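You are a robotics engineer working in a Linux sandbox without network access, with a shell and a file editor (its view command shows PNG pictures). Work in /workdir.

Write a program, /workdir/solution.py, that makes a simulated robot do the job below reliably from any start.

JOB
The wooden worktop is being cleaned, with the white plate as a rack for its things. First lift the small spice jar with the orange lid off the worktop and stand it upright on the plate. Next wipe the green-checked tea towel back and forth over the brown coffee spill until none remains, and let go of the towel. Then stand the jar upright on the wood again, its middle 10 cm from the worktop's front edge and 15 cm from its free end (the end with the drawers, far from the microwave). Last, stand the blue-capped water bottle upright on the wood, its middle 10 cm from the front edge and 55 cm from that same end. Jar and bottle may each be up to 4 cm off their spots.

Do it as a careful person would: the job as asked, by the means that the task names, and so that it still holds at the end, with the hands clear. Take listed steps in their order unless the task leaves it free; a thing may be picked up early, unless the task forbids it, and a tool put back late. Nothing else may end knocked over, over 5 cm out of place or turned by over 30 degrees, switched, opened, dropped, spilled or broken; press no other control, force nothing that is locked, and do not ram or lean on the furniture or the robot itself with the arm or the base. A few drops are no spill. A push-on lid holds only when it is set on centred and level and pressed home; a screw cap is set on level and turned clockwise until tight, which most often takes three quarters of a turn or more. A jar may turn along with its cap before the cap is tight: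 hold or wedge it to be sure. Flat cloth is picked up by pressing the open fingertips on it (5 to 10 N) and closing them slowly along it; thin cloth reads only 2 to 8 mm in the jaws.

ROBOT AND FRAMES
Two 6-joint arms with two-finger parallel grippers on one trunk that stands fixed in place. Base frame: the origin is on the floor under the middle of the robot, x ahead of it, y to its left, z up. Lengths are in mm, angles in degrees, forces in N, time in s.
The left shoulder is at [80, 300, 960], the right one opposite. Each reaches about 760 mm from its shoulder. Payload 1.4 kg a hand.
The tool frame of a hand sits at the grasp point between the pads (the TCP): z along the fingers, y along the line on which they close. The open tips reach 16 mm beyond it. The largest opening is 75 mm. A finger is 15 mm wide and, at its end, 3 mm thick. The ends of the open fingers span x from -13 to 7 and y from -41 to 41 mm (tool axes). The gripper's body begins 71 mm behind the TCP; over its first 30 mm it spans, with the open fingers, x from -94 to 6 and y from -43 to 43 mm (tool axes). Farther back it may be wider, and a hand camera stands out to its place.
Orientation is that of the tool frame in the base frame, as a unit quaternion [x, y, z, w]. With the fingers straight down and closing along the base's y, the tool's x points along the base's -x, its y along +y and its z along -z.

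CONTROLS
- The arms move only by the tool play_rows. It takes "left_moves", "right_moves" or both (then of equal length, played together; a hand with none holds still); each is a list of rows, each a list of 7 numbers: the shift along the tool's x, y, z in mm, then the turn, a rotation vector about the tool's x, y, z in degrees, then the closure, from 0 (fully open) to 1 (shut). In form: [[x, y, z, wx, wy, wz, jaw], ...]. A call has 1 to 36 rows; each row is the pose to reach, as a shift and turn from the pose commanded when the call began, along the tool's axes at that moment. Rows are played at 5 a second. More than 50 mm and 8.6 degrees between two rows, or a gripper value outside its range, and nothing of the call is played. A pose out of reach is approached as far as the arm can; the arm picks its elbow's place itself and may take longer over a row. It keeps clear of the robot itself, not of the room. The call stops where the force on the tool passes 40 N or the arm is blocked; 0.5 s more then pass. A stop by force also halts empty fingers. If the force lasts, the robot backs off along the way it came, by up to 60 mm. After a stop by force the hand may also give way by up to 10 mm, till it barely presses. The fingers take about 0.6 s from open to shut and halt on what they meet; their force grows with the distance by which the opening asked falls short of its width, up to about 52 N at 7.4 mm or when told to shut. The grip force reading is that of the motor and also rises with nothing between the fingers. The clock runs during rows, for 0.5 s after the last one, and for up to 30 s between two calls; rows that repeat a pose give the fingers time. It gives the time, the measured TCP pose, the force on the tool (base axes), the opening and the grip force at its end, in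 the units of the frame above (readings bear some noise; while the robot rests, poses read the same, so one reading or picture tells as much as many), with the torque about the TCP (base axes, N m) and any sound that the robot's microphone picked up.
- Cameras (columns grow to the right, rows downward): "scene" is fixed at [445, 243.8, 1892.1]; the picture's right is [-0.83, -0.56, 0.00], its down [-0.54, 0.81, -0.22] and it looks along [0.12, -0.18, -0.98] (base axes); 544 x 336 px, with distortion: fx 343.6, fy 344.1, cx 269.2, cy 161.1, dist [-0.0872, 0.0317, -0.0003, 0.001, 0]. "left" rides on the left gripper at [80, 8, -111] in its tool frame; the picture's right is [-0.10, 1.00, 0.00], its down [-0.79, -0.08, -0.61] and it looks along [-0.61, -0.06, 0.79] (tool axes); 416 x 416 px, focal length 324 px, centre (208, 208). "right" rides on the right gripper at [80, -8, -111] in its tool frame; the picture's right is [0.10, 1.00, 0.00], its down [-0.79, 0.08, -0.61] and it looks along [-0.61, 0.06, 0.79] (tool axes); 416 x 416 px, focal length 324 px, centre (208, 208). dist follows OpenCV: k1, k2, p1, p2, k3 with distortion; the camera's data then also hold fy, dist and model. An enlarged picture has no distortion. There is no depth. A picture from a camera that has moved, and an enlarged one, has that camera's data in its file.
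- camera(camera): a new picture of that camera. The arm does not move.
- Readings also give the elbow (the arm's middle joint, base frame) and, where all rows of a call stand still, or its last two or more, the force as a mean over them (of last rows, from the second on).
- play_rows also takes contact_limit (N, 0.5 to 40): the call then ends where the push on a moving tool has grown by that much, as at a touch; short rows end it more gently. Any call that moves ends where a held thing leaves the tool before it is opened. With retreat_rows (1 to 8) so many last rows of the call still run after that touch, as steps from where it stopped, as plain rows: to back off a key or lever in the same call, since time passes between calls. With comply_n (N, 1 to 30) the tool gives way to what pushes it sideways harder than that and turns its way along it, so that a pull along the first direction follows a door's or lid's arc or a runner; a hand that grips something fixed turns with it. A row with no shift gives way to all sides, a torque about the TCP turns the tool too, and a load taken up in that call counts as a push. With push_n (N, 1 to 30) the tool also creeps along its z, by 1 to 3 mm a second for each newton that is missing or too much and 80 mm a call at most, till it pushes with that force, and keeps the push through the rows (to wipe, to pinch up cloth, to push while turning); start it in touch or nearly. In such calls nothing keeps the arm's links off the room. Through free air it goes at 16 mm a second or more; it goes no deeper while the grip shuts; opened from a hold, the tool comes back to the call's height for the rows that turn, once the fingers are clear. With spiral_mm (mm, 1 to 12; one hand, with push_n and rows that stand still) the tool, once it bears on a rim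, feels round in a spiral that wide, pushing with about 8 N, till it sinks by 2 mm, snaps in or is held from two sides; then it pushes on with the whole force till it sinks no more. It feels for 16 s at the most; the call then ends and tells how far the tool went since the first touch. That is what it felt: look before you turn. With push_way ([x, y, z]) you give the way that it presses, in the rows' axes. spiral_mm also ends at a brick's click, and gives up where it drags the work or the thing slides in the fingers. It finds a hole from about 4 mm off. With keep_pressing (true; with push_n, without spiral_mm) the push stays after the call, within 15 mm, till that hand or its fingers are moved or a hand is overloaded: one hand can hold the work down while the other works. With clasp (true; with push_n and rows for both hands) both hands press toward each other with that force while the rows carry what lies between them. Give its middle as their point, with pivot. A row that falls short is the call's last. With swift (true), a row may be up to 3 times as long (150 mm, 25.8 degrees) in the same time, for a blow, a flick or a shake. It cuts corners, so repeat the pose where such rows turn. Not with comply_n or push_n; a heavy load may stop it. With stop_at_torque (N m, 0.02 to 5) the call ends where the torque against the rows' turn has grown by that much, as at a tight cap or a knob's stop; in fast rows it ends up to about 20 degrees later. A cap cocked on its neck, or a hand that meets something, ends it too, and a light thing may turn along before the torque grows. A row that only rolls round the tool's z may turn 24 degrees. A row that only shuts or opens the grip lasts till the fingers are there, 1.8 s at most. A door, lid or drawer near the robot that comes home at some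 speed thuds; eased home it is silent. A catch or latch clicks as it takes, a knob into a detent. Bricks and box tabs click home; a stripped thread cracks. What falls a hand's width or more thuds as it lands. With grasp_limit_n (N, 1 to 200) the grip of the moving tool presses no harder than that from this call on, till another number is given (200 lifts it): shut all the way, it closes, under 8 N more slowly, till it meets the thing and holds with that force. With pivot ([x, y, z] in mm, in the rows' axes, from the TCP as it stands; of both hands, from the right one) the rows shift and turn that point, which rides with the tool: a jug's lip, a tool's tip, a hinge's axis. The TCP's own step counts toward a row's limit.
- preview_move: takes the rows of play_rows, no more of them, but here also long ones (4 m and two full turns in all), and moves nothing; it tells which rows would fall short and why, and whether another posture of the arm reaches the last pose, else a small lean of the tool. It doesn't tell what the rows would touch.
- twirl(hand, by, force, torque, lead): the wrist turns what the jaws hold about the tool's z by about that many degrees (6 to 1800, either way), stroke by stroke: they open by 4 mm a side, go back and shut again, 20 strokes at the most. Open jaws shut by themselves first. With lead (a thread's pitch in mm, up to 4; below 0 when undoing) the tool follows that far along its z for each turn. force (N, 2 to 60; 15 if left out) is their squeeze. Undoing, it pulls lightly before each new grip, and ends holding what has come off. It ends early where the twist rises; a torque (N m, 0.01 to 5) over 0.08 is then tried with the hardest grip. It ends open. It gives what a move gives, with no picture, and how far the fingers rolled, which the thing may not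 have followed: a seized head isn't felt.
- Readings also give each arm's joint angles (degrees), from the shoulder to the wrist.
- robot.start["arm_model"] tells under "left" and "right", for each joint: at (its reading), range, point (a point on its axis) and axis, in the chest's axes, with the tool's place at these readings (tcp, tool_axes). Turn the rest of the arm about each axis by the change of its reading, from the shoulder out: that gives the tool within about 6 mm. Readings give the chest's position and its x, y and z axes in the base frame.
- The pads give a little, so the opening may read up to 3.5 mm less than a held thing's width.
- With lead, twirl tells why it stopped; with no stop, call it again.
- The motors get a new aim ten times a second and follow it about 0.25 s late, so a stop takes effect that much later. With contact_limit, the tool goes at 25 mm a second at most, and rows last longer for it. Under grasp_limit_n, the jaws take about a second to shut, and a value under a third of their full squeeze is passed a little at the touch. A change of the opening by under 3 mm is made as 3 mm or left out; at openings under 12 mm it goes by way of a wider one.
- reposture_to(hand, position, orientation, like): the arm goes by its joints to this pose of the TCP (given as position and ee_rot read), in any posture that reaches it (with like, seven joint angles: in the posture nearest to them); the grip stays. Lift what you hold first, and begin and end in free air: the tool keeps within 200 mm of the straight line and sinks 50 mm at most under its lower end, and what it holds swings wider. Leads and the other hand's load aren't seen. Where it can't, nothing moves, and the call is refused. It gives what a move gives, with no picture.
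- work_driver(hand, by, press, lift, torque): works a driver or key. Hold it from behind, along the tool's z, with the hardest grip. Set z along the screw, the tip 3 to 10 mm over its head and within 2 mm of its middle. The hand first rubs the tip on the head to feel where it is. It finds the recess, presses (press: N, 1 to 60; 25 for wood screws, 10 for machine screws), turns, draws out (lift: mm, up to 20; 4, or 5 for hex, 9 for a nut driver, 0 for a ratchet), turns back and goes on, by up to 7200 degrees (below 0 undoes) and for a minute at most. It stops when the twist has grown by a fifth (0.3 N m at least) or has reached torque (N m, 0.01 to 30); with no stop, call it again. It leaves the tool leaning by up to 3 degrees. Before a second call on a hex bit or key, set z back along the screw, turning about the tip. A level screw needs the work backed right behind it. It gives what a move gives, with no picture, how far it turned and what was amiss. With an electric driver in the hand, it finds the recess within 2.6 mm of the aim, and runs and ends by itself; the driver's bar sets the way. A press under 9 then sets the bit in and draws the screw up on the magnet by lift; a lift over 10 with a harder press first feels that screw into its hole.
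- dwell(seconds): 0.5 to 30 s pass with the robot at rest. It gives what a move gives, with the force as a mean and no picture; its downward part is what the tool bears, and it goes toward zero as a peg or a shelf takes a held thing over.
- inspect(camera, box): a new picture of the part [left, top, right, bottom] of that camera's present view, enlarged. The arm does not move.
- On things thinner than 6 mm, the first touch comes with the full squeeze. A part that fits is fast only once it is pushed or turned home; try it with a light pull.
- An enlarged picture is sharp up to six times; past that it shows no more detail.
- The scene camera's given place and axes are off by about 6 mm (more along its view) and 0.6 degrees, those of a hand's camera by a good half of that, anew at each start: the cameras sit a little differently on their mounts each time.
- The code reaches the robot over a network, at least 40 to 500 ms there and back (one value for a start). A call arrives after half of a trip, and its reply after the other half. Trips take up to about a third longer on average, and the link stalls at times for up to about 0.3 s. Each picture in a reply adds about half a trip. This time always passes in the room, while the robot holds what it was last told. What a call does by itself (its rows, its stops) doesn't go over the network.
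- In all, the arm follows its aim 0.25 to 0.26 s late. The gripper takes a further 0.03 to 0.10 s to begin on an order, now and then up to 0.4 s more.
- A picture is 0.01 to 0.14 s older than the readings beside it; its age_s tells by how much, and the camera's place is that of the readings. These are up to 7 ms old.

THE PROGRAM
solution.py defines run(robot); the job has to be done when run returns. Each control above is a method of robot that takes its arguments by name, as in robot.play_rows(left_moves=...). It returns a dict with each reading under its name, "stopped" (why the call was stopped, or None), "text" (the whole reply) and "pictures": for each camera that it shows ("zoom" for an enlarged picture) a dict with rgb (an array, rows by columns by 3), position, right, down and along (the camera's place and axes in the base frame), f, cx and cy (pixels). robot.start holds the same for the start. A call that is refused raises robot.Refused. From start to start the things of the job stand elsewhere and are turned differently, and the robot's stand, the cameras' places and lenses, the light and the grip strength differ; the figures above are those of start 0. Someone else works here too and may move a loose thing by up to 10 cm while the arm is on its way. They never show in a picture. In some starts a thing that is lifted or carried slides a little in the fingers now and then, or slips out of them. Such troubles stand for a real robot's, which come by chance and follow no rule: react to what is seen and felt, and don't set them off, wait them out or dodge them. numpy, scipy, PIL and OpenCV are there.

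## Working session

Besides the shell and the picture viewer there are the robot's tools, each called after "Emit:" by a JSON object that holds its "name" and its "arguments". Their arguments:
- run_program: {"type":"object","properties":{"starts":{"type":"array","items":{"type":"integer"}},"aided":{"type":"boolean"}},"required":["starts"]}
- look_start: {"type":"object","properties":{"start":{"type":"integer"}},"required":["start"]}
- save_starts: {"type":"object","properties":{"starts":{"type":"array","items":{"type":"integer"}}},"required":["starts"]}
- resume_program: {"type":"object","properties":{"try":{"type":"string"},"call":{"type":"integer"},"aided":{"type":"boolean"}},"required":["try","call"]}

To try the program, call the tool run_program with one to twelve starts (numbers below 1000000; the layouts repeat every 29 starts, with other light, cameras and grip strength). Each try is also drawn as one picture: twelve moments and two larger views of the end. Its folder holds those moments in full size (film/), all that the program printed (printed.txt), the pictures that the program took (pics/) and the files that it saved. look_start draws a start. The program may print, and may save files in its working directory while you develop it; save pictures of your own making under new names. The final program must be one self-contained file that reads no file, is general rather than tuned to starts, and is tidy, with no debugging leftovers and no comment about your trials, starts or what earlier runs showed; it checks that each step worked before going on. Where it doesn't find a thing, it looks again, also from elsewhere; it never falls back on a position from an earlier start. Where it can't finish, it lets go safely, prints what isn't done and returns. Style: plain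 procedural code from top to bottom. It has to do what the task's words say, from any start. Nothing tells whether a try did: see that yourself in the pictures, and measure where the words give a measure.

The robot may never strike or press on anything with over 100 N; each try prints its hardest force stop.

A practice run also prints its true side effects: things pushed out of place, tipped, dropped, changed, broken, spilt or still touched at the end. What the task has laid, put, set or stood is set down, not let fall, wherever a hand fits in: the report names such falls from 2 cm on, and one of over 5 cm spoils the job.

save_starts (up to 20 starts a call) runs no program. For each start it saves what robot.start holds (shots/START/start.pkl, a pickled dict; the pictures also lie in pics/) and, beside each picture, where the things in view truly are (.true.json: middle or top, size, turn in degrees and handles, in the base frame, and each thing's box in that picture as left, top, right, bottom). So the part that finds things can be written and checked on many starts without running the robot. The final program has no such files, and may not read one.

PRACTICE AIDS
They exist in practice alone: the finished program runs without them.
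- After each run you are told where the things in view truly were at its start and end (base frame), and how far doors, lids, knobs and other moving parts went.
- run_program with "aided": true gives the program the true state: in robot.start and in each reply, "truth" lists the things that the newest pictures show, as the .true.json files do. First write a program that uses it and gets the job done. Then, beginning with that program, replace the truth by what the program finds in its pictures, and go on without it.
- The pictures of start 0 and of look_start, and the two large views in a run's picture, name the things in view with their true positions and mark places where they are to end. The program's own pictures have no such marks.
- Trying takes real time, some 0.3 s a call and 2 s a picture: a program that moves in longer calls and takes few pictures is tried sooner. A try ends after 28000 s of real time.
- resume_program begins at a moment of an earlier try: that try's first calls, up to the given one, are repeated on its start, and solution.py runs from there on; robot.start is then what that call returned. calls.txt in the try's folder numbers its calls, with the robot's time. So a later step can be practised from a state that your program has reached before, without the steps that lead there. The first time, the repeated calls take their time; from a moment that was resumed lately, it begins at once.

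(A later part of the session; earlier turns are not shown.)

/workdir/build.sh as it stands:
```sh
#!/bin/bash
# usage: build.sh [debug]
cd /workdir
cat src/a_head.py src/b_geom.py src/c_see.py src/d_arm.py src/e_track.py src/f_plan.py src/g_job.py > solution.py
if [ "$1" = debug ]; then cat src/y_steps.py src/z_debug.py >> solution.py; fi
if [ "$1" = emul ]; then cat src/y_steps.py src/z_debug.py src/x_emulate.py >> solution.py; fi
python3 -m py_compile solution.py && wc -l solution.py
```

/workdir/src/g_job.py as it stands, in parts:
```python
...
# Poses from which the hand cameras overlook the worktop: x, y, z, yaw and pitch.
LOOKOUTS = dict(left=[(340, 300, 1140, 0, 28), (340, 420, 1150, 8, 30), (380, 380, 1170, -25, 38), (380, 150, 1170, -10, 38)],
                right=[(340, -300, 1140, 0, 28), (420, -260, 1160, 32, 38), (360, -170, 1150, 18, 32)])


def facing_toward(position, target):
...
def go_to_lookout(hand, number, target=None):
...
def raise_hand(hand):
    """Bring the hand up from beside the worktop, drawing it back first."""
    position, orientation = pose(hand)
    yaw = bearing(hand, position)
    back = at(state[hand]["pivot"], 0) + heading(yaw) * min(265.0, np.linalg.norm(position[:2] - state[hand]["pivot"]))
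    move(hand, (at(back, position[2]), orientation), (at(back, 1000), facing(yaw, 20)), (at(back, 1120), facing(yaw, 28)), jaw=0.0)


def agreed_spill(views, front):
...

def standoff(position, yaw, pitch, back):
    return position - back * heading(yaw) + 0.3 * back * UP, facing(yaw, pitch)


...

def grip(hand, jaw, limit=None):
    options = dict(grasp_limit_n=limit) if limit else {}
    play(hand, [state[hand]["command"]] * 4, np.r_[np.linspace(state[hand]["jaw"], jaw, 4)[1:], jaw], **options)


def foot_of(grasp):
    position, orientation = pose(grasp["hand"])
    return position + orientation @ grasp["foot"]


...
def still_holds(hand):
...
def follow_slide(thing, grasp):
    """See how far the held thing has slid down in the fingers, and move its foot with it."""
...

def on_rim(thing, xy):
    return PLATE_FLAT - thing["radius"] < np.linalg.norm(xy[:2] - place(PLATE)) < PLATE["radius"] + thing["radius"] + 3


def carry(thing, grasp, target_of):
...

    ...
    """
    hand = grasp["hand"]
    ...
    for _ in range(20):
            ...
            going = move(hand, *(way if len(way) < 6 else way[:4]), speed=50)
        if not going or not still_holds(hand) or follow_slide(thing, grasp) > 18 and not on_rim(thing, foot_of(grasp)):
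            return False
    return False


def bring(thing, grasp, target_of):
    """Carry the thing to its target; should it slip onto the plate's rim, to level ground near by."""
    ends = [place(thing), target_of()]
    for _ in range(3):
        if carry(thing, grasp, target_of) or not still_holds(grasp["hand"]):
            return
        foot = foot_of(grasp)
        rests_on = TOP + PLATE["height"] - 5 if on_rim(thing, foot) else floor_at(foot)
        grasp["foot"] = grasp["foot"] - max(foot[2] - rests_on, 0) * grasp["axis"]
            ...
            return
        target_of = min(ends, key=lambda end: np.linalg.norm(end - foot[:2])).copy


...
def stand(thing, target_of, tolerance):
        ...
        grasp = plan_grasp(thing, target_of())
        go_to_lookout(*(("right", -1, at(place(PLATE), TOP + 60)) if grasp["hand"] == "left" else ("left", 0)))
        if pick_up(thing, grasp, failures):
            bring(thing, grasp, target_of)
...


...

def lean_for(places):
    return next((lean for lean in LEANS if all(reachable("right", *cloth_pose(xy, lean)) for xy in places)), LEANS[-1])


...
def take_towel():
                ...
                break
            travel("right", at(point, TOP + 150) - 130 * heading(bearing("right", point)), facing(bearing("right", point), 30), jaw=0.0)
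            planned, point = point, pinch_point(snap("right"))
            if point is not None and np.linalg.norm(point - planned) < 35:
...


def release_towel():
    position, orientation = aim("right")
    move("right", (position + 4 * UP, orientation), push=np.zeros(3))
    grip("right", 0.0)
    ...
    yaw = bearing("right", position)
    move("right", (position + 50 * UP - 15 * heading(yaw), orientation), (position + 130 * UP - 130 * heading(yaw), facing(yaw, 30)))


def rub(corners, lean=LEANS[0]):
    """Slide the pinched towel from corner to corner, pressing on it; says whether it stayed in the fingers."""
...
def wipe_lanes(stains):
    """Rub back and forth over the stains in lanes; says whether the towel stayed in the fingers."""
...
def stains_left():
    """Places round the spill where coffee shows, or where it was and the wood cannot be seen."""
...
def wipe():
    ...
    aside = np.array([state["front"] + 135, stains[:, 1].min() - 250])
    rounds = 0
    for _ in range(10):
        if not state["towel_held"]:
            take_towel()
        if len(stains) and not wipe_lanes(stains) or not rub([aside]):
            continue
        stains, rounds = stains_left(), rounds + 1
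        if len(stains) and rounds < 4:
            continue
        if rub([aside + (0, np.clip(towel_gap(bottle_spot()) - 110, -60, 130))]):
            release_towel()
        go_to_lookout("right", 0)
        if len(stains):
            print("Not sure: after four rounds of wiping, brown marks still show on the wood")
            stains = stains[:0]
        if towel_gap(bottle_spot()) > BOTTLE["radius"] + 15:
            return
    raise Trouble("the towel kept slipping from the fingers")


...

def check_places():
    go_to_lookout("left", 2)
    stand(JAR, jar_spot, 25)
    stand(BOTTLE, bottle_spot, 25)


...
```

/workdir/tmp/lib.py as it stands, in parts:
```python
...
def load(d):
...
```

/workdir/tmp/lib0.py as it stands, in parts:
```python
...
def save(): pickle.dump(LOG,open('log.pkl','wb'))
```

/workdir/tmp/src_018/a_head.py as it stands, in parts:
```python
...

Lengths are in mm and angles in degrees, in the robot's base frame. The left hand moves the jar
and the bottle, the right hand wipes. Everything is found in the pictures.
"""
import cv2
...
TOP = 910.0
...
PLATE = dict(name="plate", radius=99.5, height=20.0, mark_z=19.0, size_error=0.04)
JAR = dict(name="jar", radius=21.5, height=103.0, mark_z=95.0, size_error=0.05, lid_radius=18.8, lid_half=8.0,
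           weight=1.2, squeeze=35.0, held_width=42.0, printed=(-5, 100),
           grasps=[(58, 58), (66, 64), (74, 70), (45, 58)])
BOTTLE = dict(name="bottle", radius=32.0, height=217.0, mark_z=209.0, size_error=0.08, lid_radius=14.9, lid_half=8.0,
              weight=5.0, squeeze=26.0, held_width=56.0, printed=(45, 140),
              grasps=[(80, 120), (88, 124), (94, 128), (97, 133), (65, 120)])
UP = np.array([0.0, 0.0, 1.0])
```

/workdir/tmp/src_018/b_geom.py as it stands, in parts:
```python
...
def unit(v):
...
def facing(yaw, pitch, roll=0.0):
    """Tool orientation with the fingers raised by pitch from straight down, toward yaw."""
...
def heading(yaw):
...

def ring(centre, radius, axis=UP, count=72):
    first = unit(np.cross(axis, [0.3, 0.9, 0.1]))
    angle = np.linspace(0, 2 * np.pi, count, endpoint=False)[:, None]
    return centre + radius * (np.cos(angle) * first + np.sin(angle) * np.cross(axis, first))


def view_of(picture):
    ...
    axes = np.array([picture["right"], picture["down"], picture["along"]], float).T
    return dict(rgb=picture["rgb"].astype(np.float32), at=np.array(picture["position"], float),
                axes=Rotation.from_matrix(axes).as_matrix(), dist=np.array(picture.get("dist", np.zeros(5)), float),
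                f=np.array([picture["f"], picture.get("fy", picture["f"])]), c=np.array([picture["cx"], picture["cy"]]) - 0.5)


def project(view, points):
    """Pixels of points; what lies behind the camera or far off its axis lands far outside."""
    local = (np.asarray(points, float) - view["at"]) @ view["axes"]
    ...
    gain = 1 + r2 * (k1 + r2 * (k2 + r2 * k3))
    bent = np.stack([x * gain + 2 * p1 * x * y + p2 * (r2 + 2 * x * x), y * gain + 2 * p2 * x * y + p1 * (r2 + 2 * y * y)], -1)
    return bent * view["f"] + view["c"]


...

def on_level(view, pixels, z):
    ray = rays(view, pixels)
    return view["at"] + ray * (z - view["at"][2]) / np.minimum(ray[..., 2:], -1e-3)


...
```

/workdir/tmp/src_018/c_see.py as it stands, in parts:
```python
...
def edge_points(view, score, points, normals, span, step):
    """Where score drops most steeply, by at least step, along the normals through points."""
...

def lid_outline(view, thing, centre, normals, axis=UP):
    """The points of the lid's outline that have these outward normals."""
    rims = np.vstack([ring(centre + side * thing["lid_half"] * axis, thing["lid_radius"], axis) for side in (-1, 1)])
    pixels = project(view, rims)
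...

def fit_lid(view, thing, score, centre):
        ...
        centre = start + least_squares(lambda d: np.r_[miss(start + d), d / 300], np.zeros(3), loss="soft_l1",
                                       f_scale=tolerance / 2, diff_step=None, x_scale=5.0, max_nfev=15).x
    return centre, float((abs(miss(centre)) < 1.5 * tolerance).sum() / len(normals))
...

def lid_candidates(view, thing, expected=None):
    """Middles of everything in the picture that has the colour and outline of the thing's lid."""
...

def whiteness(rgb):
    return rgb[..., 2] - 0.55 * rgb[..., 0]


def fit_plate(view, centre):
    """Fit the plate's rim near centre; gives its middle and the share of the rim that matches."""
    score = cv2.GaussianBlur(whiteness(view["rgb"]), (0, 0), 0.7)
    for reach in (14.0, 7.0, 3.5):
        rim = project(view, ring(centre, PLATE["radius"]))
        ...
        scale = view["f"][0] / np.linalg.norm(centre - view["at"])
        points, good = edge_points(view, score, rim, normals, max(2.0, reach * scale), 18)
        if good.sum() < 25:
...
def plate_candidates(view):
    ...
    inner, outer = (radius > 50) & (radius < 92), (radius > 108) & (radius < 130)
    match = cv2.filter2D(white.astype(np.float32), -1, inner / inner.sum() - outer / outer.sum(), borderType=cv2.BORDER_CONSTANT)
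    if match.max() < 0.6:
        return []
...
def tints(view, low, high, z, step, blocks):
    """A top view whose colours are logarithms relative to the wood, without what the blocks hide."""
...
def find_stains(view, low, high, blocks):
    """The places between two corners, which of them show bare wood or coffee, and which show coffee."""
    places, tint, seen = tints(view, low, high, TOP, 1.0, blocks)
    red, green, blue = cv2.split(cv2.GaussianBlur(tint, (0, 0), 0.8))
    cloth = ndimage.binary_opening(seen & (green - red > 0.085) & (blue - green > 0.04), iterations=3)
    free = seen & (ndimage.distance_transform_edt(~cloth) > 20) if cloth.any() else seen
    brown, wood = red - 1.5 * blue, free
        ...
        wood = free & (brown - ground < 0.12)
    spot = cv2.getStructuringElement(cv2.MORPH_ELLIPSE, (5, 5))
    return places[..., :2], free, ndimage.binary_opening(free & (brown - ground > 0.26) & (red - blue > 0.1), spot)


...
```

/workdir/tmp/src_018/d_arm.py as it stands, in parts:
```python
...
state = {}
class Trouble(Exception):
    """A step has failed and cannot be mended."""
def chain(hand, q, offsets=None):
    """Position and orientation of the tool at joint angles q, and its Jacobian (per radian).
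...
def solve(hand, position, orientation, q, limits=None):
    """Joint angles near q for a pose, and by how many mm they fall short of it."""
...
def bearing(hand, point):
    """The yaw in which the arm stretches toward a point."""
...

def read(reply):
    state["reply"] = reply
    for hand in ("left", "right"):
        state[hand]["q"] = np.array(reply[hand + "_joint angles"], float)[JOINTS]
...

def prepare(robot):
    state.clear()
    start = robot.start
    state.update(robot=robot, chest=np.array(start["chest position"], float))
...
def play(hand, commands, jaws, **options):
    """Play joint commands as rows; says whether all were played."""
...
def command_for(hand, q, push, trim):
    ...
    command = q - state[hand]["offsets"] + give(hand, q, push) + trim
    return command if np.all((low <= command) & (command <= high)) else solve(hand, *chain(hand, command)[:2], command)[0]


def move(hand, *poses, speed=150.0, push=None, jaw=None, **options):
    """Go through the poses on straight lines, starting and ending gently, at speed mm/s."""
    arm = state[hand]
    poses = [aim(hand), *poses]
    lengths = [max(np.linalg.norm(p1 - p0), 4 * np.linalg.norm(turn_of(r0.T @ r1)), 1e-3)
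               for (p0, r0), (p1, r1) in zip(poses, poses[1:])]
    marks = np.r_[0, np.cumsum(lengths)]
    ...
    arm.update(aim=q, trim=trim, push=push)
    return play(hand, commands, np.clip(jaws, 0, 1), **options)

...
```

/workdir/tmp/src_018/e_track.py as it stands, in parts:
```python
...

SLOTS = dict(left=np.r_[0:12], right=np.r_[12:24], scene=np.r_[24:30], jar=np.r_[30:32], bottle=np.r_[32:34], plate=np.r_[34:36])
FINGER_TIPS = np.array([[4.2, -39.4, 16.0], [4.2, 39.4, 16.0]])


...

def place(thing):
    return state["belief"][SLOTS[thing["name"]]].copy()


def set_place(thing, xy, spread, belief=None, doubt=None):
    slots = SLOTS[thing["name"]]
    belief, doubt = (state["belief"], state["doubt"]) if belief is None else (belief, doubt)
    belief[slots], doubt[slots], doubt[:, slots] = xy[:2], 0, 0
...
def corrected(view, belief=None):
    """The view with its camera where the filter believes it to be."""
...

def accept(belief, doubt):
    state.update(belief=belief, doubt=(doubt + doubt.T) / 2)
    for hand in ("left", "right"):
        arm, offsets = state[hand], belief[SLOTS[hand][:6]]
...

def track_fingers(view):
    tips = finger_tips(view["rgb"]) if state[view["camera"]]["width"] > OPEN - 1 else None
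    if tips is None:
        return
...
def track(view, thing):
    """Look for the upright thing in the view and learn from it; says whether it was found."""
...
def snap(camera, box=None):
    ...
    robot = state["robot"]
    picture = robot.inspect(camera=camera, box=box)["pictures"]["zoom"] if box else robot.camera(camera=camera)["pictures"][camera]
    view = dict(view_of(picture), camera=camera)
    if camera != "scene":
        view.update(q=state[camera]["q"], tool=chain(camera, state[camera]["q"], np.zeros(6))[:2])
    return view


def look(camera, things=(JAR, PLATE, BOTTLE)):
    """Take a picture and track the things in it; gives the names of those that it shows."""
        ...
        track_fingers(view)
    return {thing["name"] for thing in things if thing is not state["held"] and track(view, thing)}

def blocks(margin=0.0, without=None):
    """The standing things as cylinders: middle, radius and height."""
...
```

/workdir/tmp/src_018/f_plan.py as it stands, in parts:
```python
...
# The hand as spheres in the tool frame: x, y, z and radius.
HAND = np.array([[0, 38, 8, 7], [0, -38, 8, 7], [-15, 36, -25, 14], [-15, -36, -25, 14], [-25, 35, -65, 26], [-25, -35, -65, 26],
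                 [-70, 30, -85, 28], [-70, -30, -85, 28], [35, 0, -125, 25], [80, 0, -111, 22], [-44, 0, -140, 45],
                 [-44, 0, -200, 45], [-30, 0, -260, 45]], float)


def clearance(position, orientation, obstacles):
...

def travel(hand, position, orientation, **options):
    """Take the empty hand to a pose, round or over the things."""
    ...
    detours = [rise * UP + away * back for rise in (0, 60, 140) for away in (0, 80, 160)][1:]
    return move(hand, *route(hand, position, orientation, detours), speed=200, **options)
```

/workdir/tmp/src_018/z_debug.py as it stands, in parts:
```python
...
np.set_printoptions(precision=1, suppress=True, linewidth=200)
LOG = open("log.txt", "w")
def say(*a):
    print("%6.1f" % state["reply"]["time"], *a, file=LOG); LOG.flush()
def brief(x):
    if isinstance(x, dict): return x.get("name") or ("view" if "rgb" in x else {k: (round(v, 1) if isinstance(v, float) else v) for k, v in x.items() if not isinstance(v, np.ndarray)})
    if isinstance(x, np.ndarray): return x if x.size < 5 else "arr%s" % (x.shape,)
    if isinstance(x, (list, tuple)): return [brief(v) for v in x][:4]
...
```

```bash
cd /workdir && grep -H "^stains\|Not sure" runs/01[2-9]_*/printed.txt | cut -c1-140; cat > tmp/margin.py <<'EOF'
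exec(open('tmp/lib.py').read())
out=[]
for d in sys.argv[1:]:
    try: D,V,T=load(d)
    except Exception as e: continue
    if D.get('spill') is None: continue
    spill=D['spill']; state['known']={'jar','bottle','plate'}
    low, high = np.maximum(spill.min(0) - (45, 90), (D["front"] + 12, -np.inf)), spill.max(0) + 45
    Z=[x for x in V if x[1]][-2:]
    hidden=np.ones(len(spill),bool); ms=[]
    for t,box,v,b,held in Z:
        state['belief']=b; w=corrected(v,b)
        places, tint, seen = tints(w, low, high, TOP, 1.0, blocks(25))
        red, green, blue = cv2.split(cv2.GaussianBlur(tint, (0, 0), 0.8))
        _,free,st=find_stains(w,low,high,blocks(25))
        brown, wood = red - 1.5 * blue, free
        for _ in range(2):
            ground = cv2.GaussianBlur(brown * wood, (0, 0), 22) / (cv2.GaussianBlur(wood.astype(np.float32), (0, 0), 22) + 1e-6)
            wood = free & (brown - ground < 0.12)
        sc=np.where(free&(red-blue>0.1),brown-ground,0)
        m=ndimage.grey_erosion(sc,footprint=cv2.getStructuringElement(cv2.MORPH_ELLIPSE,(5,5))).max()
        hidden &= ~free[tuple(np.clip(spill - low, 0, None).astype(int).T)]
        ms.append(m)
    if ms: out.append((max(ms),hidden.mean(),d))
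out.sort(reverse=True)
for o in out[:8]: print('%.3f hidden %.2f %s'%o)
print(len(out),'runs; median',np.median([o[0] for o in out]),'max hidden',max(o[1] for o in out))
EOF
python3 tmp/margin.py runs/01[3-9]_*
```

```text
runs/015_start10/printed.txt:stains 143.7 2057 [ 561.3 -187. ] [ 625.3 -108. ]
runs/015_start10/printed.txt:stains 156.8 158 [ 605.3 -120. ] [ 623.3 -108. ]
runs/015_start26/printed.txt:stains 128.8 1765 [547.4 -97. ] [623.4 -10. ]
runs/015_start26/printed.txt:stains 141.8 17 [608.4 -19. ] [612.4 -15. ]
runs/015_start27/printed.txt:stains 113.1 3096 [ 524.2 -183. ] [ 612.2 -107. ]
runs/015_start27/printed.txt:stains 124.3 244 [ 550.2 -120. ] [ 611.2 -107. ]
runs/015_start28/printed.txt:stains 117.6 3027 [ 546.9 -213. ] [ 627.9 -115. ]
runs/015_start28/printed.txt:stains 129.1 484 [ 587.9 -149. ] [ 627.9 -115. ]
0.597 hidden 0.00 runs/018_start93
0.233 hidden 0.00 runs/018_start48
0.176 hidden 0.00 runs/016_start36
0.142 hidden 0.00 runs/016_start39
0.000 hidden 0.00 runs/019_start52
0.000 hidden 0.00 runs/019_start106
0.000 hidden 0.00 runs/019_start105
0.000 hidden 0.00 runs/019_start104
68 runs; median 0.0 max hidden 0.0
```

```bash
cd /workdir && ./build.sh && python3 - <<'EOF'
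import ast,collections
src=open('solution.py').read(); t=ast.parse(src)
names=collections.Counter(n.id for n in ast.walk(t) if isinstance(n,ast.Name) and isinstance(n.ctx,ast.Load))
for n in t.body:
    if isinstance(n,ast.FunctionDef):
        if names[n.name]==0: print('unused fn',n.name)
        loads={x.id for x in ast.walk(n) if isinstance(x,ast.Name) and isinstance(x.ctx,ast.Load)}
        stores={x.id for x in ast.walk(n) if isinstance(x,ast.Name) and isinstance(x.ctx,ast.Store)}
        args={a.arg for a in n.args.args+n.args.kwonlyargs}
        for u in (stores|args)-loads-{'_'}: print('unused var',n.name,u)
        # defaults never overridden
        pos=[a.arg for a in n.args.args]; nd=len(n.args.defaults)
        calls=[c for c in ast.walk(t) if isinstance(c,ast.Call) and isinstance(c.func,ast.Name) and c.func.id==n.name]
        for i,a in list(enumerate(pos))[len(pos)-nd:] if nd else []:
            used=[len(c.args)>i or any(k.arg==a for k in c.keywords) or any(isinstance(x,ast.Starred) for x in c.args) for c in calls]
            if not any(used): print('default never overridden',n.name,a)
            if all(used): print('default never used',n.name,a)
    if isinstance(n,ast.Assign):
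        for x in n.targets:
            if names[x.id]==0: print('unused const',x.id)
print(max(map(len,src.splitlines())), sum(len(l)>130 for l in src.splitlines()), sum(len(l)>120 for l in src.splitlines()))
EOF
python3 -m pyflakes solution.py 2>&1 | head
```

```text
1261 solution.py
default never overridden lid_outline axis
default never used lid_candidates expected
default never overridden look things
unused fn run
136 4 17
python3.13: No module named pyflakes
```

```bash
cd /workdir && python3 tmp/stn.py runs/018_start93 runs/018_start48 runs/016_start36 runs/016_start39 && python3 -c "
from PIL import Image; im=Image.open('tmp/v.png'); im=im.crop((0,0,520,im.size[1])); im.resize((int(im.size[0]*1.3),int(im.size[1]*1.3))).save('tmp/v2.png')"
```

```text
(no output)
```

View /workdir/tmp/v2.png

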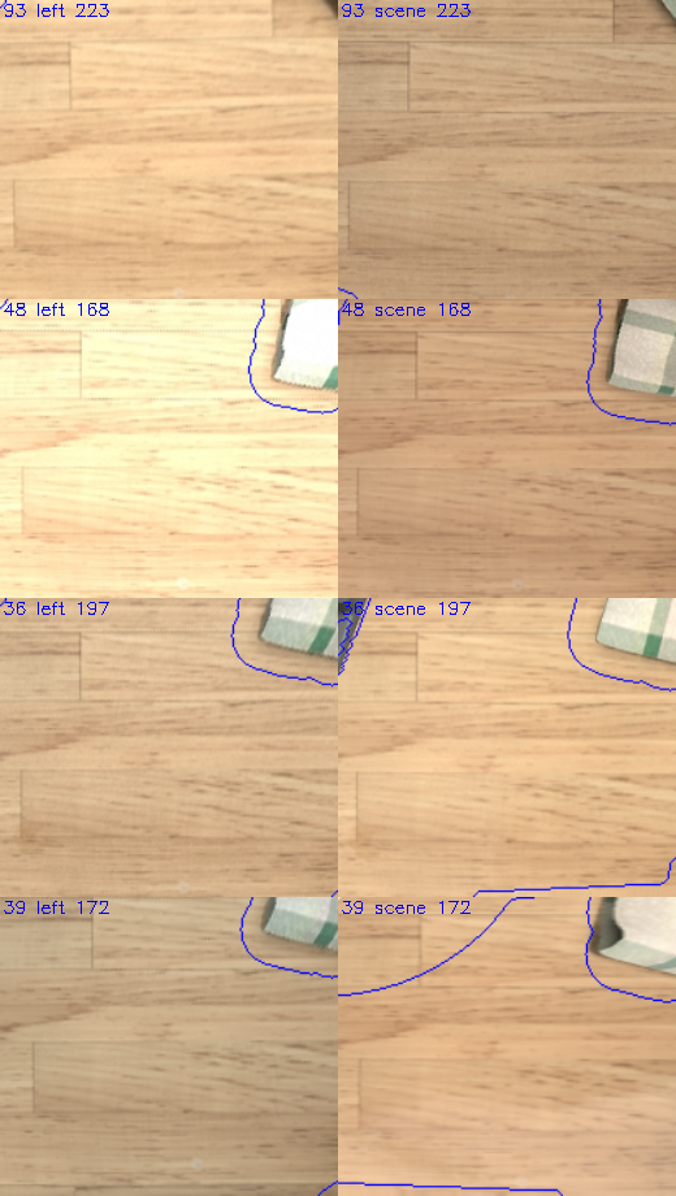

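```bash
cd /workdir && cat > tmp/margin2.py <<'EOF'
exec(open('tmp/lib.py').read())
spot=cv2.getStructuringElement(cv2.MORPH_ELLIPSE,(5,5))
for d in sys.argv[1:]:
    D,V,T=load(d)
    spill=D['spill']; state['known']={'jar','bottle','plate'}
    low, high = np.maximum(spill.min(0) - (45, 90), (D["front"] + 12, -np.inf)), spill.max(0) + 45
    for t,box,v,b,held in [x for x in V if x[1]]:
        state['belief']=b; w=corrected(v,b)
        places, tint, seen = tints(w, low, high, TOP, 1.0, blocks(25))
        red, green, blue = cv2.split(cv2.GaussianBlur(tint, (0, 0), 0.8))
        _,free,st=find_stains(w,low,high,blocks(25))
        brown, wood = red - 1.5 * blue, free
        for _ in range(2):
            ground = cv2.GaussianBlur(brown * wood, (0, 0), 22) / (cv2.GaussianBlur(wood.astype(np.float32), (0, 0), 22) + 1e-6)
            wood = free & (brown - ground < 0.12)
        sc=np.where(free&(red-blue>0.1),brown-ground,0)
        e=ndimage.grey_erosion(sc,footprint=spot)
        if e.max()>0.1:
            lab,n=ndimage.label(e>0.1)
            for k in range(1,n+1):
                i=np.unravel_index((e*(lab==k)).argmax(),e.shape)
                print(d[5:],int(t),v['camera'],'area',(lab==k).sum(),'score %.2f red %.2f green %.2f blue %.2f'%(e[i],red[i],green[i],blue[i]),places[i][:2])
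EOF
python3 tmp/margin2.py runs/015_* runs/018_start93 runs/018_start48 runs/016_start36 runs/016_start39; python3 tmp/stn.py runs/015_*
```

```text
015_start10 143 left area 2 score 0.21 red -0.12 green -0.16 blue -0.23 [ 558.3 -120. ]
015_start10 143 left area 5 score 0.25 red -0.13 green -0.18 blue -0.26 [ 562.3 -121. ]
015_start10 143 left area 1 score 0.21 red -0.17 green -0.24 blue -0.32 [ 566.3 -122. ]
015_start10 143 left area 300 score 1.03 red -0.50 green -0.79 blue -1.30 [ 592.3 -180. ]
015_start10 143 left area 201 score 0.42 red -0.26 green -0.36 blue -0.45 [ 599.3 -130. ]
015_start10 143 left area 44 score 0.51 red -0.36 green -0.49 blue -0.71 [ 607.3 -180. ]
015_start10 143 left area 40 score 0.64 red -0.34 green -0.47 blue -0.64 [ 614.3 -116. ]
015_start10 143 scene area 15 score 0.27 red -0.17 green -0.25 blue -0.34 [ 566.3 -119. ]
015_start10 143 scene area 233 score 0.90 red -0.44 green -0.69 blue -0.95 [ 594.3 -178. ]
015_start10 143 scene area 215 score 0.49 red -0.27 green -0.38 blue -0.50 [ 600.3 -127. ]
015_start10 143 scene area 44 score 0.52 red -0.32 green -0.44 blue -0.59 [ 612.3 -180. ]
015_start10 143 scene area 38 score 0.71 red -0.37 green -0.51 blue -0.71 [ 619.3 -114. ]
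015_start10 156 left area 1 score 0.20 red -0.12 green -0.19 blue -0.25 [ 595.3 -121. ]
015_start10 156 left area 26 score 0.49 red -0.32 green -0.41 blue -0.54 [ 617.3 -117. ]
015_start10 156 scene area 11 score 0.21 red -0.11 green -0.18 blue -0.25 [ 597.3 -121. ]
015_start10 156 scene area 28 score 0.55 red -0.32 green -0.42 blue -0.58 [ 619.3 -114. ]
015_start26 128 left area 1 score 0.15 red -0.16 green -0.22 blue -0.27 [538.4 -34. ]
015_start26 128 left area 21 score 0.36 red -0.23 green -0.32 blue -0.46 [558.4 -33. ]
015_start26 128 left area 2 score 0.21 red -0.19 green -0.26 blue -0.34 [558.4 -17. ]
015_start26 128 left area 4 score 0.25 red -0.25 green -0.35 blue -0.51 [565.4 -39. ]
015_start26 128 left area 2 score 0.20 red -0.35 green -0.47 blue -0.66 [576.4 -74. ]
015_start26 128 left area 35 score 0.53 red -0.32 green -0.46 blue -0.63 [591.4 -74. ]
015_start26 128 left area 1 score 0.20 red -0.25 green -0.37 blue -0.55 [590.4 -89. ]
015_start26 128 left area 131 score 0.54 red -0.41 green -0.54 blue -0.66 [602.4 -26. ]
015_start26 128 left area 224 score 0.58 red -0.40 green -0.56 blue -0.73 [603.4 -83. ]
015_start26 128 left area 1 score 0.23 red -0.27 green -0.36 blue -0.48 [612.4 -42. ]
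015_start26 128 left area 38 score 0.55 red -0.32 green -0.43 blue -0.59 [617.4 -15. ]
015_start26 128 scene area 24 score 0.40 red -0.23 green -0.32 blue -0.51 [556.4 -33. ]
015_start26 128 scene area 6 score 0.24 red -0.17 green -0.24 blue -0.34 [555.4 -16. ]
015_start26 128 scene area 2 score 0.23 red -0.17 green -0.23 blue -0.33 [560.4 -17. ]
015_start26 128 scene area 5 score 0.25 red -0.25 green -0.36 blue -0.56 [562.4 -39. ]
015_start26 128 scene area 3 score 0.32 red -0.33 green -0.46 blue -0.71 [573.4 -73. ]
015_start26 128 scene area 1 score 0.14 red -0.24 green -0.35 blue -0.54 [586.4 -80. ]
015_start26 128 scene area 3 score 0.25 red -0.27 green -0.40 blue -0.61 [587.4 -89. ]
015_start26 128 scene area 31 score 0.60 red -0.31 green -0.46 blue -0.72 [588.4 -73. ]
015_start26 128 scene area 160 score 0.67 red -0.43 green -0.57 blue -0.78 [600.4 -26. ]
015_start26 128 scene area 249 score 0.79 red -0.37 green -0.53 blue -0.82 [611.4 -89. ]
015_start26 128 scene area 47 score 0.65 red -0.36 green -0.47 blue -0.70 [616.4 -15. ]
015_start26 128 scene area 1 score 0.12 red -0.02 green -0.07 blue -0.13 [619.4 -67. ]
015_start26 141 left area 18 score 0.23 red -0.15 green -0.22 blue -0.28 [597.4 -18. ]
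015_start26 141 left area 2 score 0.23 red -0.31 green -0.42 blue -0.58 [616.4 -16. ]
015_start26 141 scene area 53 score 0.23 red -0.15 green -0.23 blue -0.30 [594.4 -18. ]
015_start26 141 scene area 2 score 0.25 red -0.28 green -0.39 blue -0.58 [614.4 -16. ]
015_start27 113 left area 745 score 0.61 red -0.28 green -0.40 blue -0.69 [ 573.2 -135. ]
015_start27 113 left area 1 score 0.13 red -0.16 green -0.24 blue -0.37 [ 564.2 -152. ]
015_start27 113 left area 1 score 0.14 red -0.16 green -0.24 blue -0.36 [ 565.2 -153. ]
015_start27 113 left area 19 score 0.49 red -0.40 green -0.58 blue -0.88 [ 579.2 -168. ]
015_start27 113 left area 3 score 0.13 red -0.07 green -0.13 blue -0.21 [ 593.2 -169. ]
015_start27 113 left area 205 score 0.93 red -0.40 green -0.59 blue -0.98 [ 610.2 -178. ]
015_start27 113 left area 42 score 0.60 red -0.32 green -0.43 blue -0.60 [ 627.2 -115. ]
015_start27 113 scene area 757 score 0.61 red -0.33 green -0.45 blue -0.68 [ 542.2 -118. ]
015_start27 113 scene area 1 score 0.12 red -0.18 green -0.27 blue -0.41 [ 539.2 -147. ]
015_start27 113 scene area 2 score 0.22 red -0.16 green -0.24 blue -0.38 [ 540.2 -148. ]
015_start27 113 scene area 22 score 0.62 red -0.37 green -0.54 blue -0.88 [ 552.2 -164. ]
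015_start27 113 scene area 3 score 0.12 red -0.07 green -0.13 blue -0.22 [ 568.2 -164. ]
015_start27 113 scene area 210 score 0.86 red -0.43 green -0.61 blue -0.95 [ 588.2 -176. ]
015_start27 113 scene area 45 score 0.67 red -0.33 green -0.45 blue -0.68 [ 604.2 -112. ]
015_start27 124 left area 2 score 0.30 red -0.25 green -0.35 blue -0.51 [ 576.2 -120. ]
015_start27 124 left area 43 score 0.58 red -0.32 green -0.43 blue -0.59 [ 627.2 -115. ]
015_start27 124 scene area 4 score 0.36 red -0.26 green -0.36 blue -0.55 [ 552.2 -116. ]
015_start27 124 scene area 1 score 0.14 red -0.19 green -0.29 blue -0.46 [ 579.2 -126. ]
015_start27 124 scene area 2 score 0.19 red -0.12 green -0.19 blue -0.27 [ 583.2 -119. ]
015_start27 124 scene area 7 score 0.18 red -0.10 green -0.15 blue -0.22 [ 592.2 -130. ]
015_start27 124 scene area 47 score 0.67 red -0.33 green -0.45 blue -0.68 [ 603.2 -112. ]
015_start28 117 left area 902 score 0.68 red -0.41 green -0.58 blue -0.74 [ 612.9 -136. ]
015_start28 117 left area 32 score 0.61 red -0.38 green -0.54 blue -0.73 [ 584.9 -178. ]
015_start28 117 left area 162 score 0.50 red -0.31 green -0.44 blue -0.59 [ 598.9 -197. ]
015_start28 117 left area 80 score 0.91 red -0.44 green -0.61 blue -1.01 [ 613.9 -183. ]
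015_start28 117 left area 2 score 0.23 red -0.29 green -0.39 blue -0.55 [ 622.9 -188. ]
015_start28 117 scene area 461 score 0.66 red -0.28 green -0.41 blue -0.65 [ 593.9 -134. ]
015_start28 117 scene area 28 score 0.75 red -0.37 green -0.55 blue -0.85 [ 578.9 -172. ]
015_start28 117 scene area 153 score 0.66 red -0.29 green -0.43 blue -0.66 [ 592.9 -199. ]
015_start28 117 scene area 79 score 0.84 red -0.42 green -0.61 blue -0.92 [ 604.9 -176. ]
015_start28 129 left area 203 score 0.68 red -0.43 green -0.60 blue -0.76 [ 615.9 -138. ]
015_start28 129 left area 24 score 0.47 red -0.28 green -0.37 blue -0.49 [ 626.9 -120. ]
015_start28 129 scene area 28 score 0.74 red -0.33 green -0.48 blue -0.75 [ 594.9 -136. ]
018_start93 223 left area 1 score 0.60 red -1.05 green -1.08 blue -1.17 [ 740. -234.]
018_start48 168 left area 69 score 0.13 red -0.03 green -0.17 blue -0.19 [ 573.1 -233. ]
018_start48 168 left area 9 score 0.11 red -0.02 green -0.12 blue -0.13 [ 575.1 -200. ]
018_start48 168 left area 2 score 0.12 red -0.02 green -0.14 blue -0.17 [ 585.1 -166. ]
018_start48 168 left area 31 score 0.20 red -0.04 green -0.16 blue -0.18 [586.1 -59. ]
018_start48 168 left area 10 score 0.14 red -0.01 green -0.12 blue -0.14 [587.1 -73. ]
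018_start48 168 left area 11 score 0.18 red -0.05 green -0.16 blue -0.18 [587.1 -48. ]
018_start48 168 left area 2 score 0.12 red -0.03 green -0.15 blue -0.17 [588.1 -90. ]
018_start48 168 left area 6 score 0.14 red -0.01 green -0.14 blue -0.16 [589.1 -84. ]
018_start48 168 left area 10 score 0.23 red -0.01 green -0.13 blue -0.15 [648.1 -69. ]
016_start36 197 left area 7 score 0.18 red -0.13 green -0.19 blue -0.25 [586.8 -47. ]
016_start39 172 scene area 1 score 0.14 red -0.11 green -0.18 blue -0.23 [ 590.4 -113. ]
016_start39 172 scene area 1 score 0.14 red -0.10 green -0.16 blue -0.21 [ 590.4 -110. ]
016_start39 172 scene area 3 score 0.14 red -0.10 green -0.17 blue -0.22 [ 591.4 -115. ]
```

View /workdir/tmp/v.png

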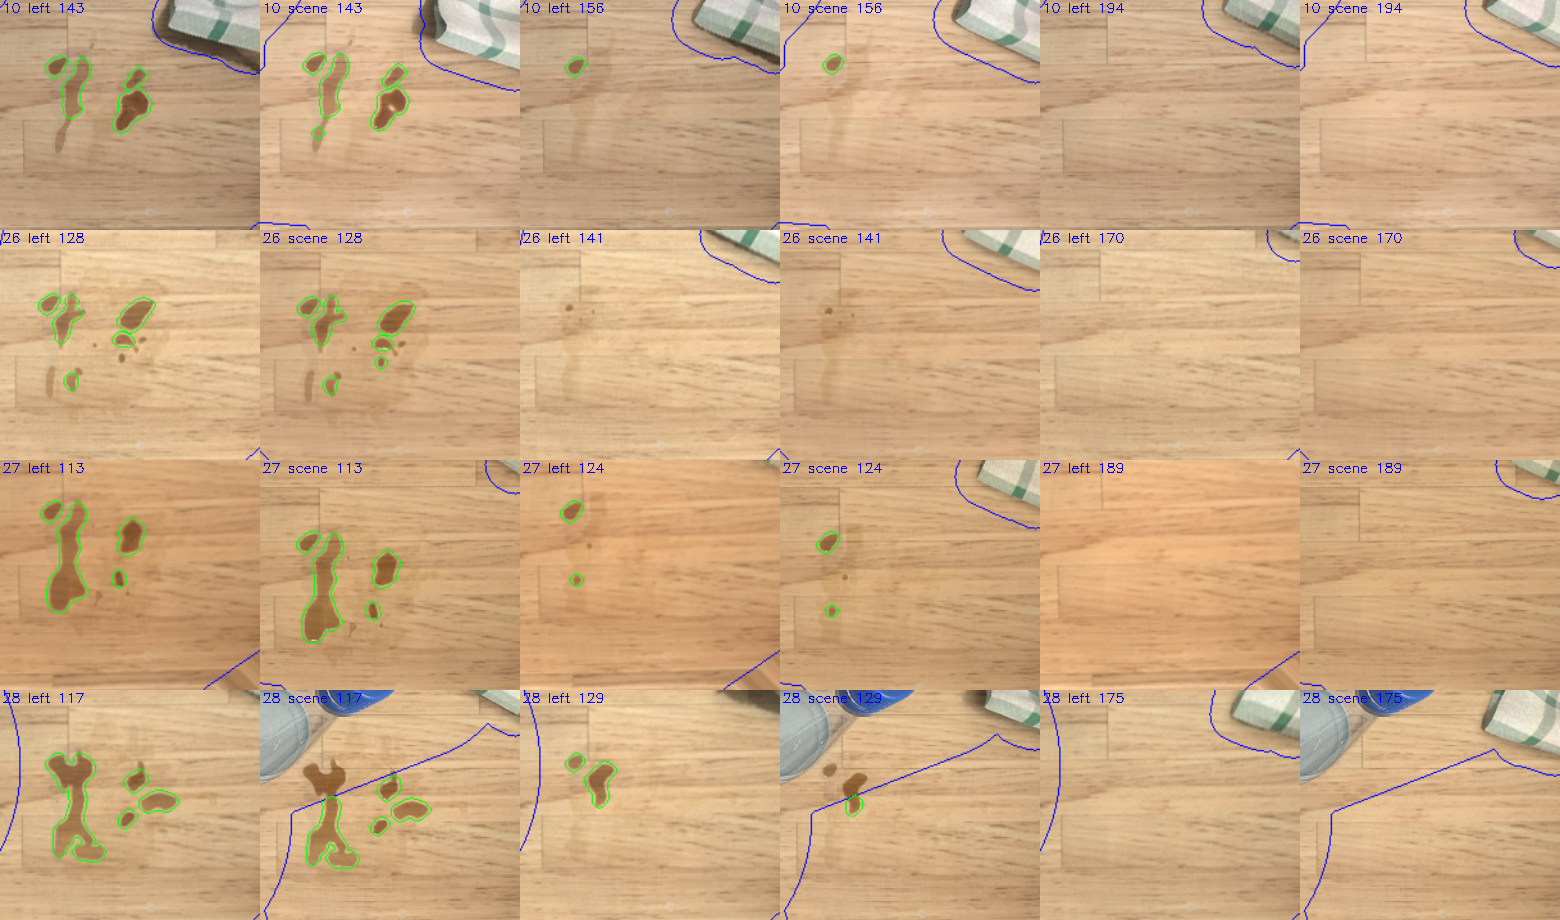

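```bash
cd /workdir && cp -r src tmp/src_019 && python3 - <<'EOF'
def edit(p,*pairs):
    s=open(p).read()
    for a,b in pairs:
        assert s.count(a)==1,(p,a,s.count(a))
        s=s.replace(a,b)
    open(p,'w').write(s)

edit('src/a_head.py',
('''Lengths are in mm and angles in degrees, in the robot's base frame. The left hand moves the jar
and the bottle, the right hand wipes. Everything is found in the pictures.
''','''Lengths are in mm and angles in degrees, in the robot's base frame. The things, the spill and the
worktop's edges are found in the pictures. The right hand wipes; jar and bottle are moved by the
hand that reaches them best. Each step ends with a look that shows whether it has worked.
'''))

edit('src/b_geom.py',
('''def ring(centre, radius, axis=UP, count=72):
    first = unit(np.cross(axis, [0.3, 0.9, 0.1]))
    angle = np.linspace(0, 2 * np.pi, count, endpoint=False)[:, None]
    return centre + radius * (np.cos(angle) * first + np.sin(angle) * np.cross(axis, first))
''','''def ring(centre, radius, count=72):
    """Points round a level circle."""
    angle = np.linspace(0, 2 * np.pi, count, endpoint=False)
    return centre + radius * np.c_[np.cos(angle), np.sin(angle), np.zeros(count)]
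'''),
('''    return dict(rgb=picture["rgb"].astype(np.float32), at=np.array(picture["position"], float),
                axes=Rotation.from_matrix(axes).as_matrix(), dist=np.array(picture.get("dist", np.zeros(5)), float),
                f=np.array([picture["f"], picture.get("fy", picture["f"])]), c=np.array([picture["cx"], picture["cy"]]) - 0.5)
''','''    return dict(rgb=picture["rgb"].astype(np.float32),
                at=np.array(picture["position"], float),
                axes=Rotation.from_matrix(axes).as_matrix(),
                dist=np.array(picture.get("dist", np.zeros(5)), float),
                f=np.array([picture["f"], picture.get("fy", picture["f"])]),
                c=np.array([picture["cx"], picture["cy"]]) - 0.5)
'''),
('''    bent = np.stack([x * gain + 2 * p1 * x * y + p2 * (r2 + 2 * x * x), y * gain + 2 * p2 * x * y + p1 * (r2 + 2 * y * y)], -1)
''','''    bent = np.stack([x * gain + 2 * p1 * x * y + p2 * (r2 + 2 * x * x),
                     y * gain + 2 * p2 * x * y + p1 * (r2 + 2 * y * y)], -1)
'''),
('''def on_level(view, pixels, z):
''','''def on_level(view, pixels, z):
    """Where the rays through pixels meet the level z."""
'''))

edit('src/c_see.py',
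('def lid_outline(view, thing, centre, normals, axis=UP):','def lid_outline(view, thing, centre, normals):'),
('ring(centre + side * thing["lid_half"] * axis, thing["lid_radius"], axis)','ring(centre + side * thing["lid_half"] * UP, thing["lid_radius"])'),
('f_scale=tolerance / 2, diff_step=None, x_scale','f_scale=tolerance / 2, x_scale'),
('def lid_candidates(view, thing, expected=None):','def lid_candidates(view, thing, expected):'),
('''    match = cv2.filter2D(white.astype(np.float32), -1, inner / inner.sum() - outer / outer.sum(), borderType=cv2.BORDER_CONSTANT)
''','''    pattern = inner / inner.sum() - outer / outer.sum()
    match = cv2.filter2D(white.astype(np.float32), -1, pattern, borderType=cv2.BORDER_CONSTANT)
'''),
('''def whiteness(rgb):
    return rgb[..., 2] - 0.55 * rgb[..., 0]


''',''),
('''    score = cv2.GaussianBlur(whiteness(view["rgb"]), (0, 0), 0.7)
''','''    whiteness = cv2.GaussianBlur(view["rgb"][..., 2] - 0.55 * view["rgb"][..., 0], (0, 0), 0.7)
'''),
('points, good = edge_points(view, score, rim, normals, max(2.0, reach * scale), 18)','points, good = edge_points(view, whiteness, rim, normals, max(2.0, reach * scale), 18)'),
('''    """The places between two corners, which of them show bare wood or coffee, and which show coffee."""
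''','''    """The places between two corners, which of them show bare wood or coffee, and which show coffee.

    Coffee is darker than the wood round it and, unlike a shadow, browner too.
    """
'''),
('''    spot = cv2.getStructuringElement(cv2.MORPH_ELLIPSE, (5, 5))
    return places[..., :2], free, ndimage.binary_opening(free & (brown - ground > 0.26) & (red - blue > 0.1), spot)
''','''    coffee = free & (brown - ground > 0.26) & (red < -0.08) & (red - blue > np.maximum(0.1, -0.3 * red))
    return places[..., :2], free, ndimage.binary_opening(coffee, cv2.getStructuringElement(cv2.MORPH_ELLIPSE, (5, 5)))
'''))

edit('src/d_arm.py',
('def move(hand, *poses, speed=150.0, push=None, jaw=None, **options):','def move(hand, *poses, speed=150.0, push=None, jaw=None):'),
('''    """Go through the poses on straight lines, starting and ending gently, at speed mm/s."""
''','''    """Go through the poses on straight lines, starting and ending gently, at speed mm/s.

    On the way the tool's push and the closure change to the given ones. Says whether nothing stopped the arm.
    """
'''),
('return play(hand, commands, np.clip(jaws, 0, 1), **options)','return play(hand, commands, np.clip(jaws, 0, 1))'),
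('''def read(reply):
    state["reply"] = reply
''','''def read(reply):
    """Note the readings of a reply, and hand it on."""
'''),
('''def prepare(robot):
''','''def prepare(robot):
    """Take in the arms' models and present poses."""
'''),
('''    return command if np.all((low <= command) & (command <= high)) else solve(hand, *chain(hand, command)[:2], command)[0]
''','''    if np.all((low <= command) & (command <= high)):
        return command
    return solve(hand, *chain(hand, command)[:2], command)[0]
'''))

edit('src/e_track.py',
('''SLOTS = dict(left=np.r_[0:12], right=np.r_[12:24], scene=np.r_[24:30], jar=np.r_[30:32], bottle=np.r_[32:34], plate=np.r_[34:36])
''','''SLOTS = dict(left=np.r_[0:12], right=np.r_[12:24], scene=np.r_[24:30],
             jar=np.r_[30:32], bottle=np.r_[32:34], plate=np.r_[34:36])
'''),
('def look(camera, things=(JAR, PLATE, BOTTLE)):','def look(camera):'),
('for thing in things if thing is not state["held"] and track(view, thing)}','for thing in (JAR, PLATE, BOTTLE) if thing is not state["held"] and track(view, thing)}'),
('''def track_fingers(view):
''','''def track_fingers(view):
    """Learn from the open fingertips in a hand camera's view how that camera sits on its mount."""
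'''),
('''def accept(belief, doubt):
''','''def accept(belief, doubt):
    """Make this the filter's state, and give the arms their new offsets."""
'''),
('''def place(thing):
''','''def place(thing):
    """Where the thing is believed to stand, as x and y."""
'''),
('''def set_place(thing, xy, spread, belief=None, doubt=None):
''','''def set_place(thing, xy, spread, belief=None, doubt=None):
    """Forget where the thing was, and take it to be within about spread of xy."""
'''),
('''    picture = robot.inspect(camera=camera, box=box)["pictures"]["zoom"] if box else robot.camera(camera=camera)["pictures"][camera]
''','''    if box:
        picture = robot.inspect(camera=camera, box=box)["pictures"]["zoom"]
    else:
        picture = robot.camera(camera=camera)["pictures"][camera]
'''))

edit('src/f_plan.py',
('def travel(hand, position, orientation, **options):','def travel(hand, position, orientation, jaw=None):'),
('speed=200, **options)','speed=200, jaw=jaw)'),
('''HAND = np.array([[0, 38, 8, 7], [0, -38, 8, 7], [-15, 36, -25, 14], [-15, -36, -25, 14], [-25, 35, -65, 26], [-25, -35, -65, 26],
                 [-70, 30, -85, 28], [-70, -30, -85, 28], [35, 0, -125, 25], [80, 0, -111, 22], [-44, 0, -140, 45],
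                 [-44, 0, -200, 45], [-30, 0, -260, 45]], float)
''','''HAND = np.array([[0, 38, 8, 7], [0, -38, 8, 7], [-15, 36, -25, 14], [-15, -36, -25, 14],
                 [-25, 35, -65, 26], [-25, -35, -65, 26], [-70, 30, -85, 28], [-70, -30, -85, 28],
                 [35, 0, -125, 25], [80, 0, -111, 22], [-44, 0, -140, 45], [-44, 0, -200, 45],
                 [-30, 0, -260, 45]], float)
'''))

edit('src/g_job.py',
('''LOOKOUTS = dict(left=[(340, 300, 1140, 0, 28), (340, 420, 1150, 8, 30), (380, 380, 1170, -25, 38), (380, 150, 1170, -10, 38)],
                right=[(340, -300, 1140, 0, 28), (420, -260, 1160, 32, 38), (360, -170, 1150, 18, 32)])
''','''LOOKOUTS = dict(
    left=[(340, 300, 1140, 0, 28), (340, 420, 1150, 8, 30), (380, 380, 1170, -25, 38), (380, 150, 1170, -10, 38)],
    right=[(340, -300, 1140, 0, 28), (420, -260, 1160, 32, 38), (360, -170, 1150, 18, 32)])
'''),
('''    move(hand, (at(back, position[2]), orientation), (at(back, 1000), facing(yaw, 20)), (at(back, 1120), facing(yaw, 28)), jaw=0.0)
''','''    move(hand, (at(back, position[2]), orientation), (at(back, 1000), facing(yaw, 20)),
         (at(back, 1120), facing(yaw, 28)), jaw=0.0)
'''),
('''def standoff(position, yaw, pitch, back):
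''','''def standoff(position, yaw, pitch, back):
    """The pose so far back, and a little up, on the way to position."""
'''),
('''def grip(hand, jaw, limit=None):
''','''def grip(hand, jaw, limit=None):
    """Open or shut the fingers where the hand stands, squeezing no harder than limit."""
'''),
('''def foot_of(grasp):
''','''def foot_of(grasp):
    """Where the middle of the held thing's foot is."""
'''),
('''def on_rim(thing, xy):
''','''def on_rim(thing, xy):
    """Whether the thing's foot would meet the plate's rim there."""
'''),
('''    ends = [place(thing), target_of()]
    for _ in range(3):
''','''    ends = [place(thing), target_of()]

    def nearer_end():
        return min(ends, key=lambda end: np.linalg.norm(end - foot[:2]))
    for _ in range(3):
'''),
('''        target_of = min(ends, key=lambda end: np.linalg.norm(end - foot[:2])).copy
''','''        target_of = nearer_end
'''),
('''        go_to_lookout(*(("right", -1, at(place(PLATE), TOP + 60)) if grasp["hand"] == "left" else ("left", 0)))
''','''        if grasp["hand"] == "left":
            go_to_lookout("right", -1, at(place(PLATE), TOP + 60))
        else:
            go_to_lookout("left", 0)
'''),
('''def lean_for(places):
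''','''def lean_for(places):
    """The least lean with which the right hand reaches all the places."""
'''),
('''            travel("right", at(point, TOP + 150) - 130 * heading(bearing("right", point)), facing(bearing("right", point), 30), jaw=0.0)
''','''            yaw = bearing("right", point)
            travel("right", at(point, TOP + 150) - 130 * heading(yaw), facing(yaw, 30), jaw=0.0)
'''),
('''def release_towel():
''','''def release_towel():
    """Stop pressing, open the fingers and lift the hand off the towel."""
'''),
('''    move("right", (position + 50 * UP - 15 * heading(yaw), orientation), (position + 130 * UP - 130 * heading(yaw), facing(yaw, 30)))
''','''    move("right", (position + 50 * UP - 15 * heading(yaw), orientation),
         (position + 130 * UP - 130 * heading(yaw), facing(yaw, 30)))
'''),
('''    rounds = 0
    for _ in range(10):
''','''    for _ in range(10):
'''),
('''        if len(stains) and not wipe_lanes(stains) or not rub([aside]):
            continue
        stains, rounds = stains_left(), rounds + 1
        if len(stains) and rounds < 4:
            continue
''','''        if (len(stains) and not wipe_lanes(stains)) or not rub([aside]):
            continue
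        stains = stains_left()
        if len(stains):
            continue
'''),
('''        if len(stains):
            print("Not sure: after four rounds of wiping, brown marks still show on the wood")
            stains = stains[:0]
''',''),
('''    raise Trouble("the towel kept slipping from the fingers")
''','''    raise Trouble("the wood was not seen clean" if len(stains) else "the towel could not be laid aside")
'''),
('''        if not going or not still_holds(hand) or follow_slide(thing, grasp) > 18 and not on_rim(thing, foot_of(grasp)):
''','''        if not going or not still_holds(hand):
            return False
        if follow_slide(thing, grasp) > 18 and not on_rim(thing, foot_of(grasp)):
'''),
('''def check_places():
''','''def check_places():
    """Look at jar and bottle once more, and put back one that has left its spot."""
'''))

# the debug wrappers need the last reply
s=open('src/z_debug.py').read()
s=s.replace('LOG = open("log.txt", "w")\n','LOG = open("log.txt", "w")\n_read = read\ndef read(reply):\n    state["reply"] = reply\n    return _read(reply)\n')
open('src/z_debug.py','w').write(s)
EOF
./build.sh && awk 'length>120{print NR": "length": "$0}' solution.py; grep -n 'state\["reply"\]' solution.py
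```

```text
1297 solution.py
370: 124:         ground = cv2.GaussianBlur(brown * wood, (0, 0), 22) / (cv2.GaussianBlur(wood.astype(np.float32), (0, 0), 22) + 1e-6)
820: 121:     borne_out = [pool for pool in pools if sum(np.linalg.norm(pool.mean(0) - other.mean(0)) < 45 for other in pools) > 1]
886: 123:     return next((short for short in range(0, 30, 2) if reachable(hand, position + 20 * UP - short * way, orientation)), 30)
967: 121:         if not (move(hand, grasp_pose(thing, grasp, back), speed=70) and (back > last or settle(hand, (4.0, 1.5, 4.0)))):
990: 122:     grasp["foot"] = min(grasp["foot"], grasp["first_foot"] - slide * grasp["axis"], key=lambda foot: foot @ grasp["axis"])
1285: 121:     steps = [(survey, "finding the things"), (rack_jar, "standing the jar on the plate"), (wipe, "wiping up the coffee"),
```

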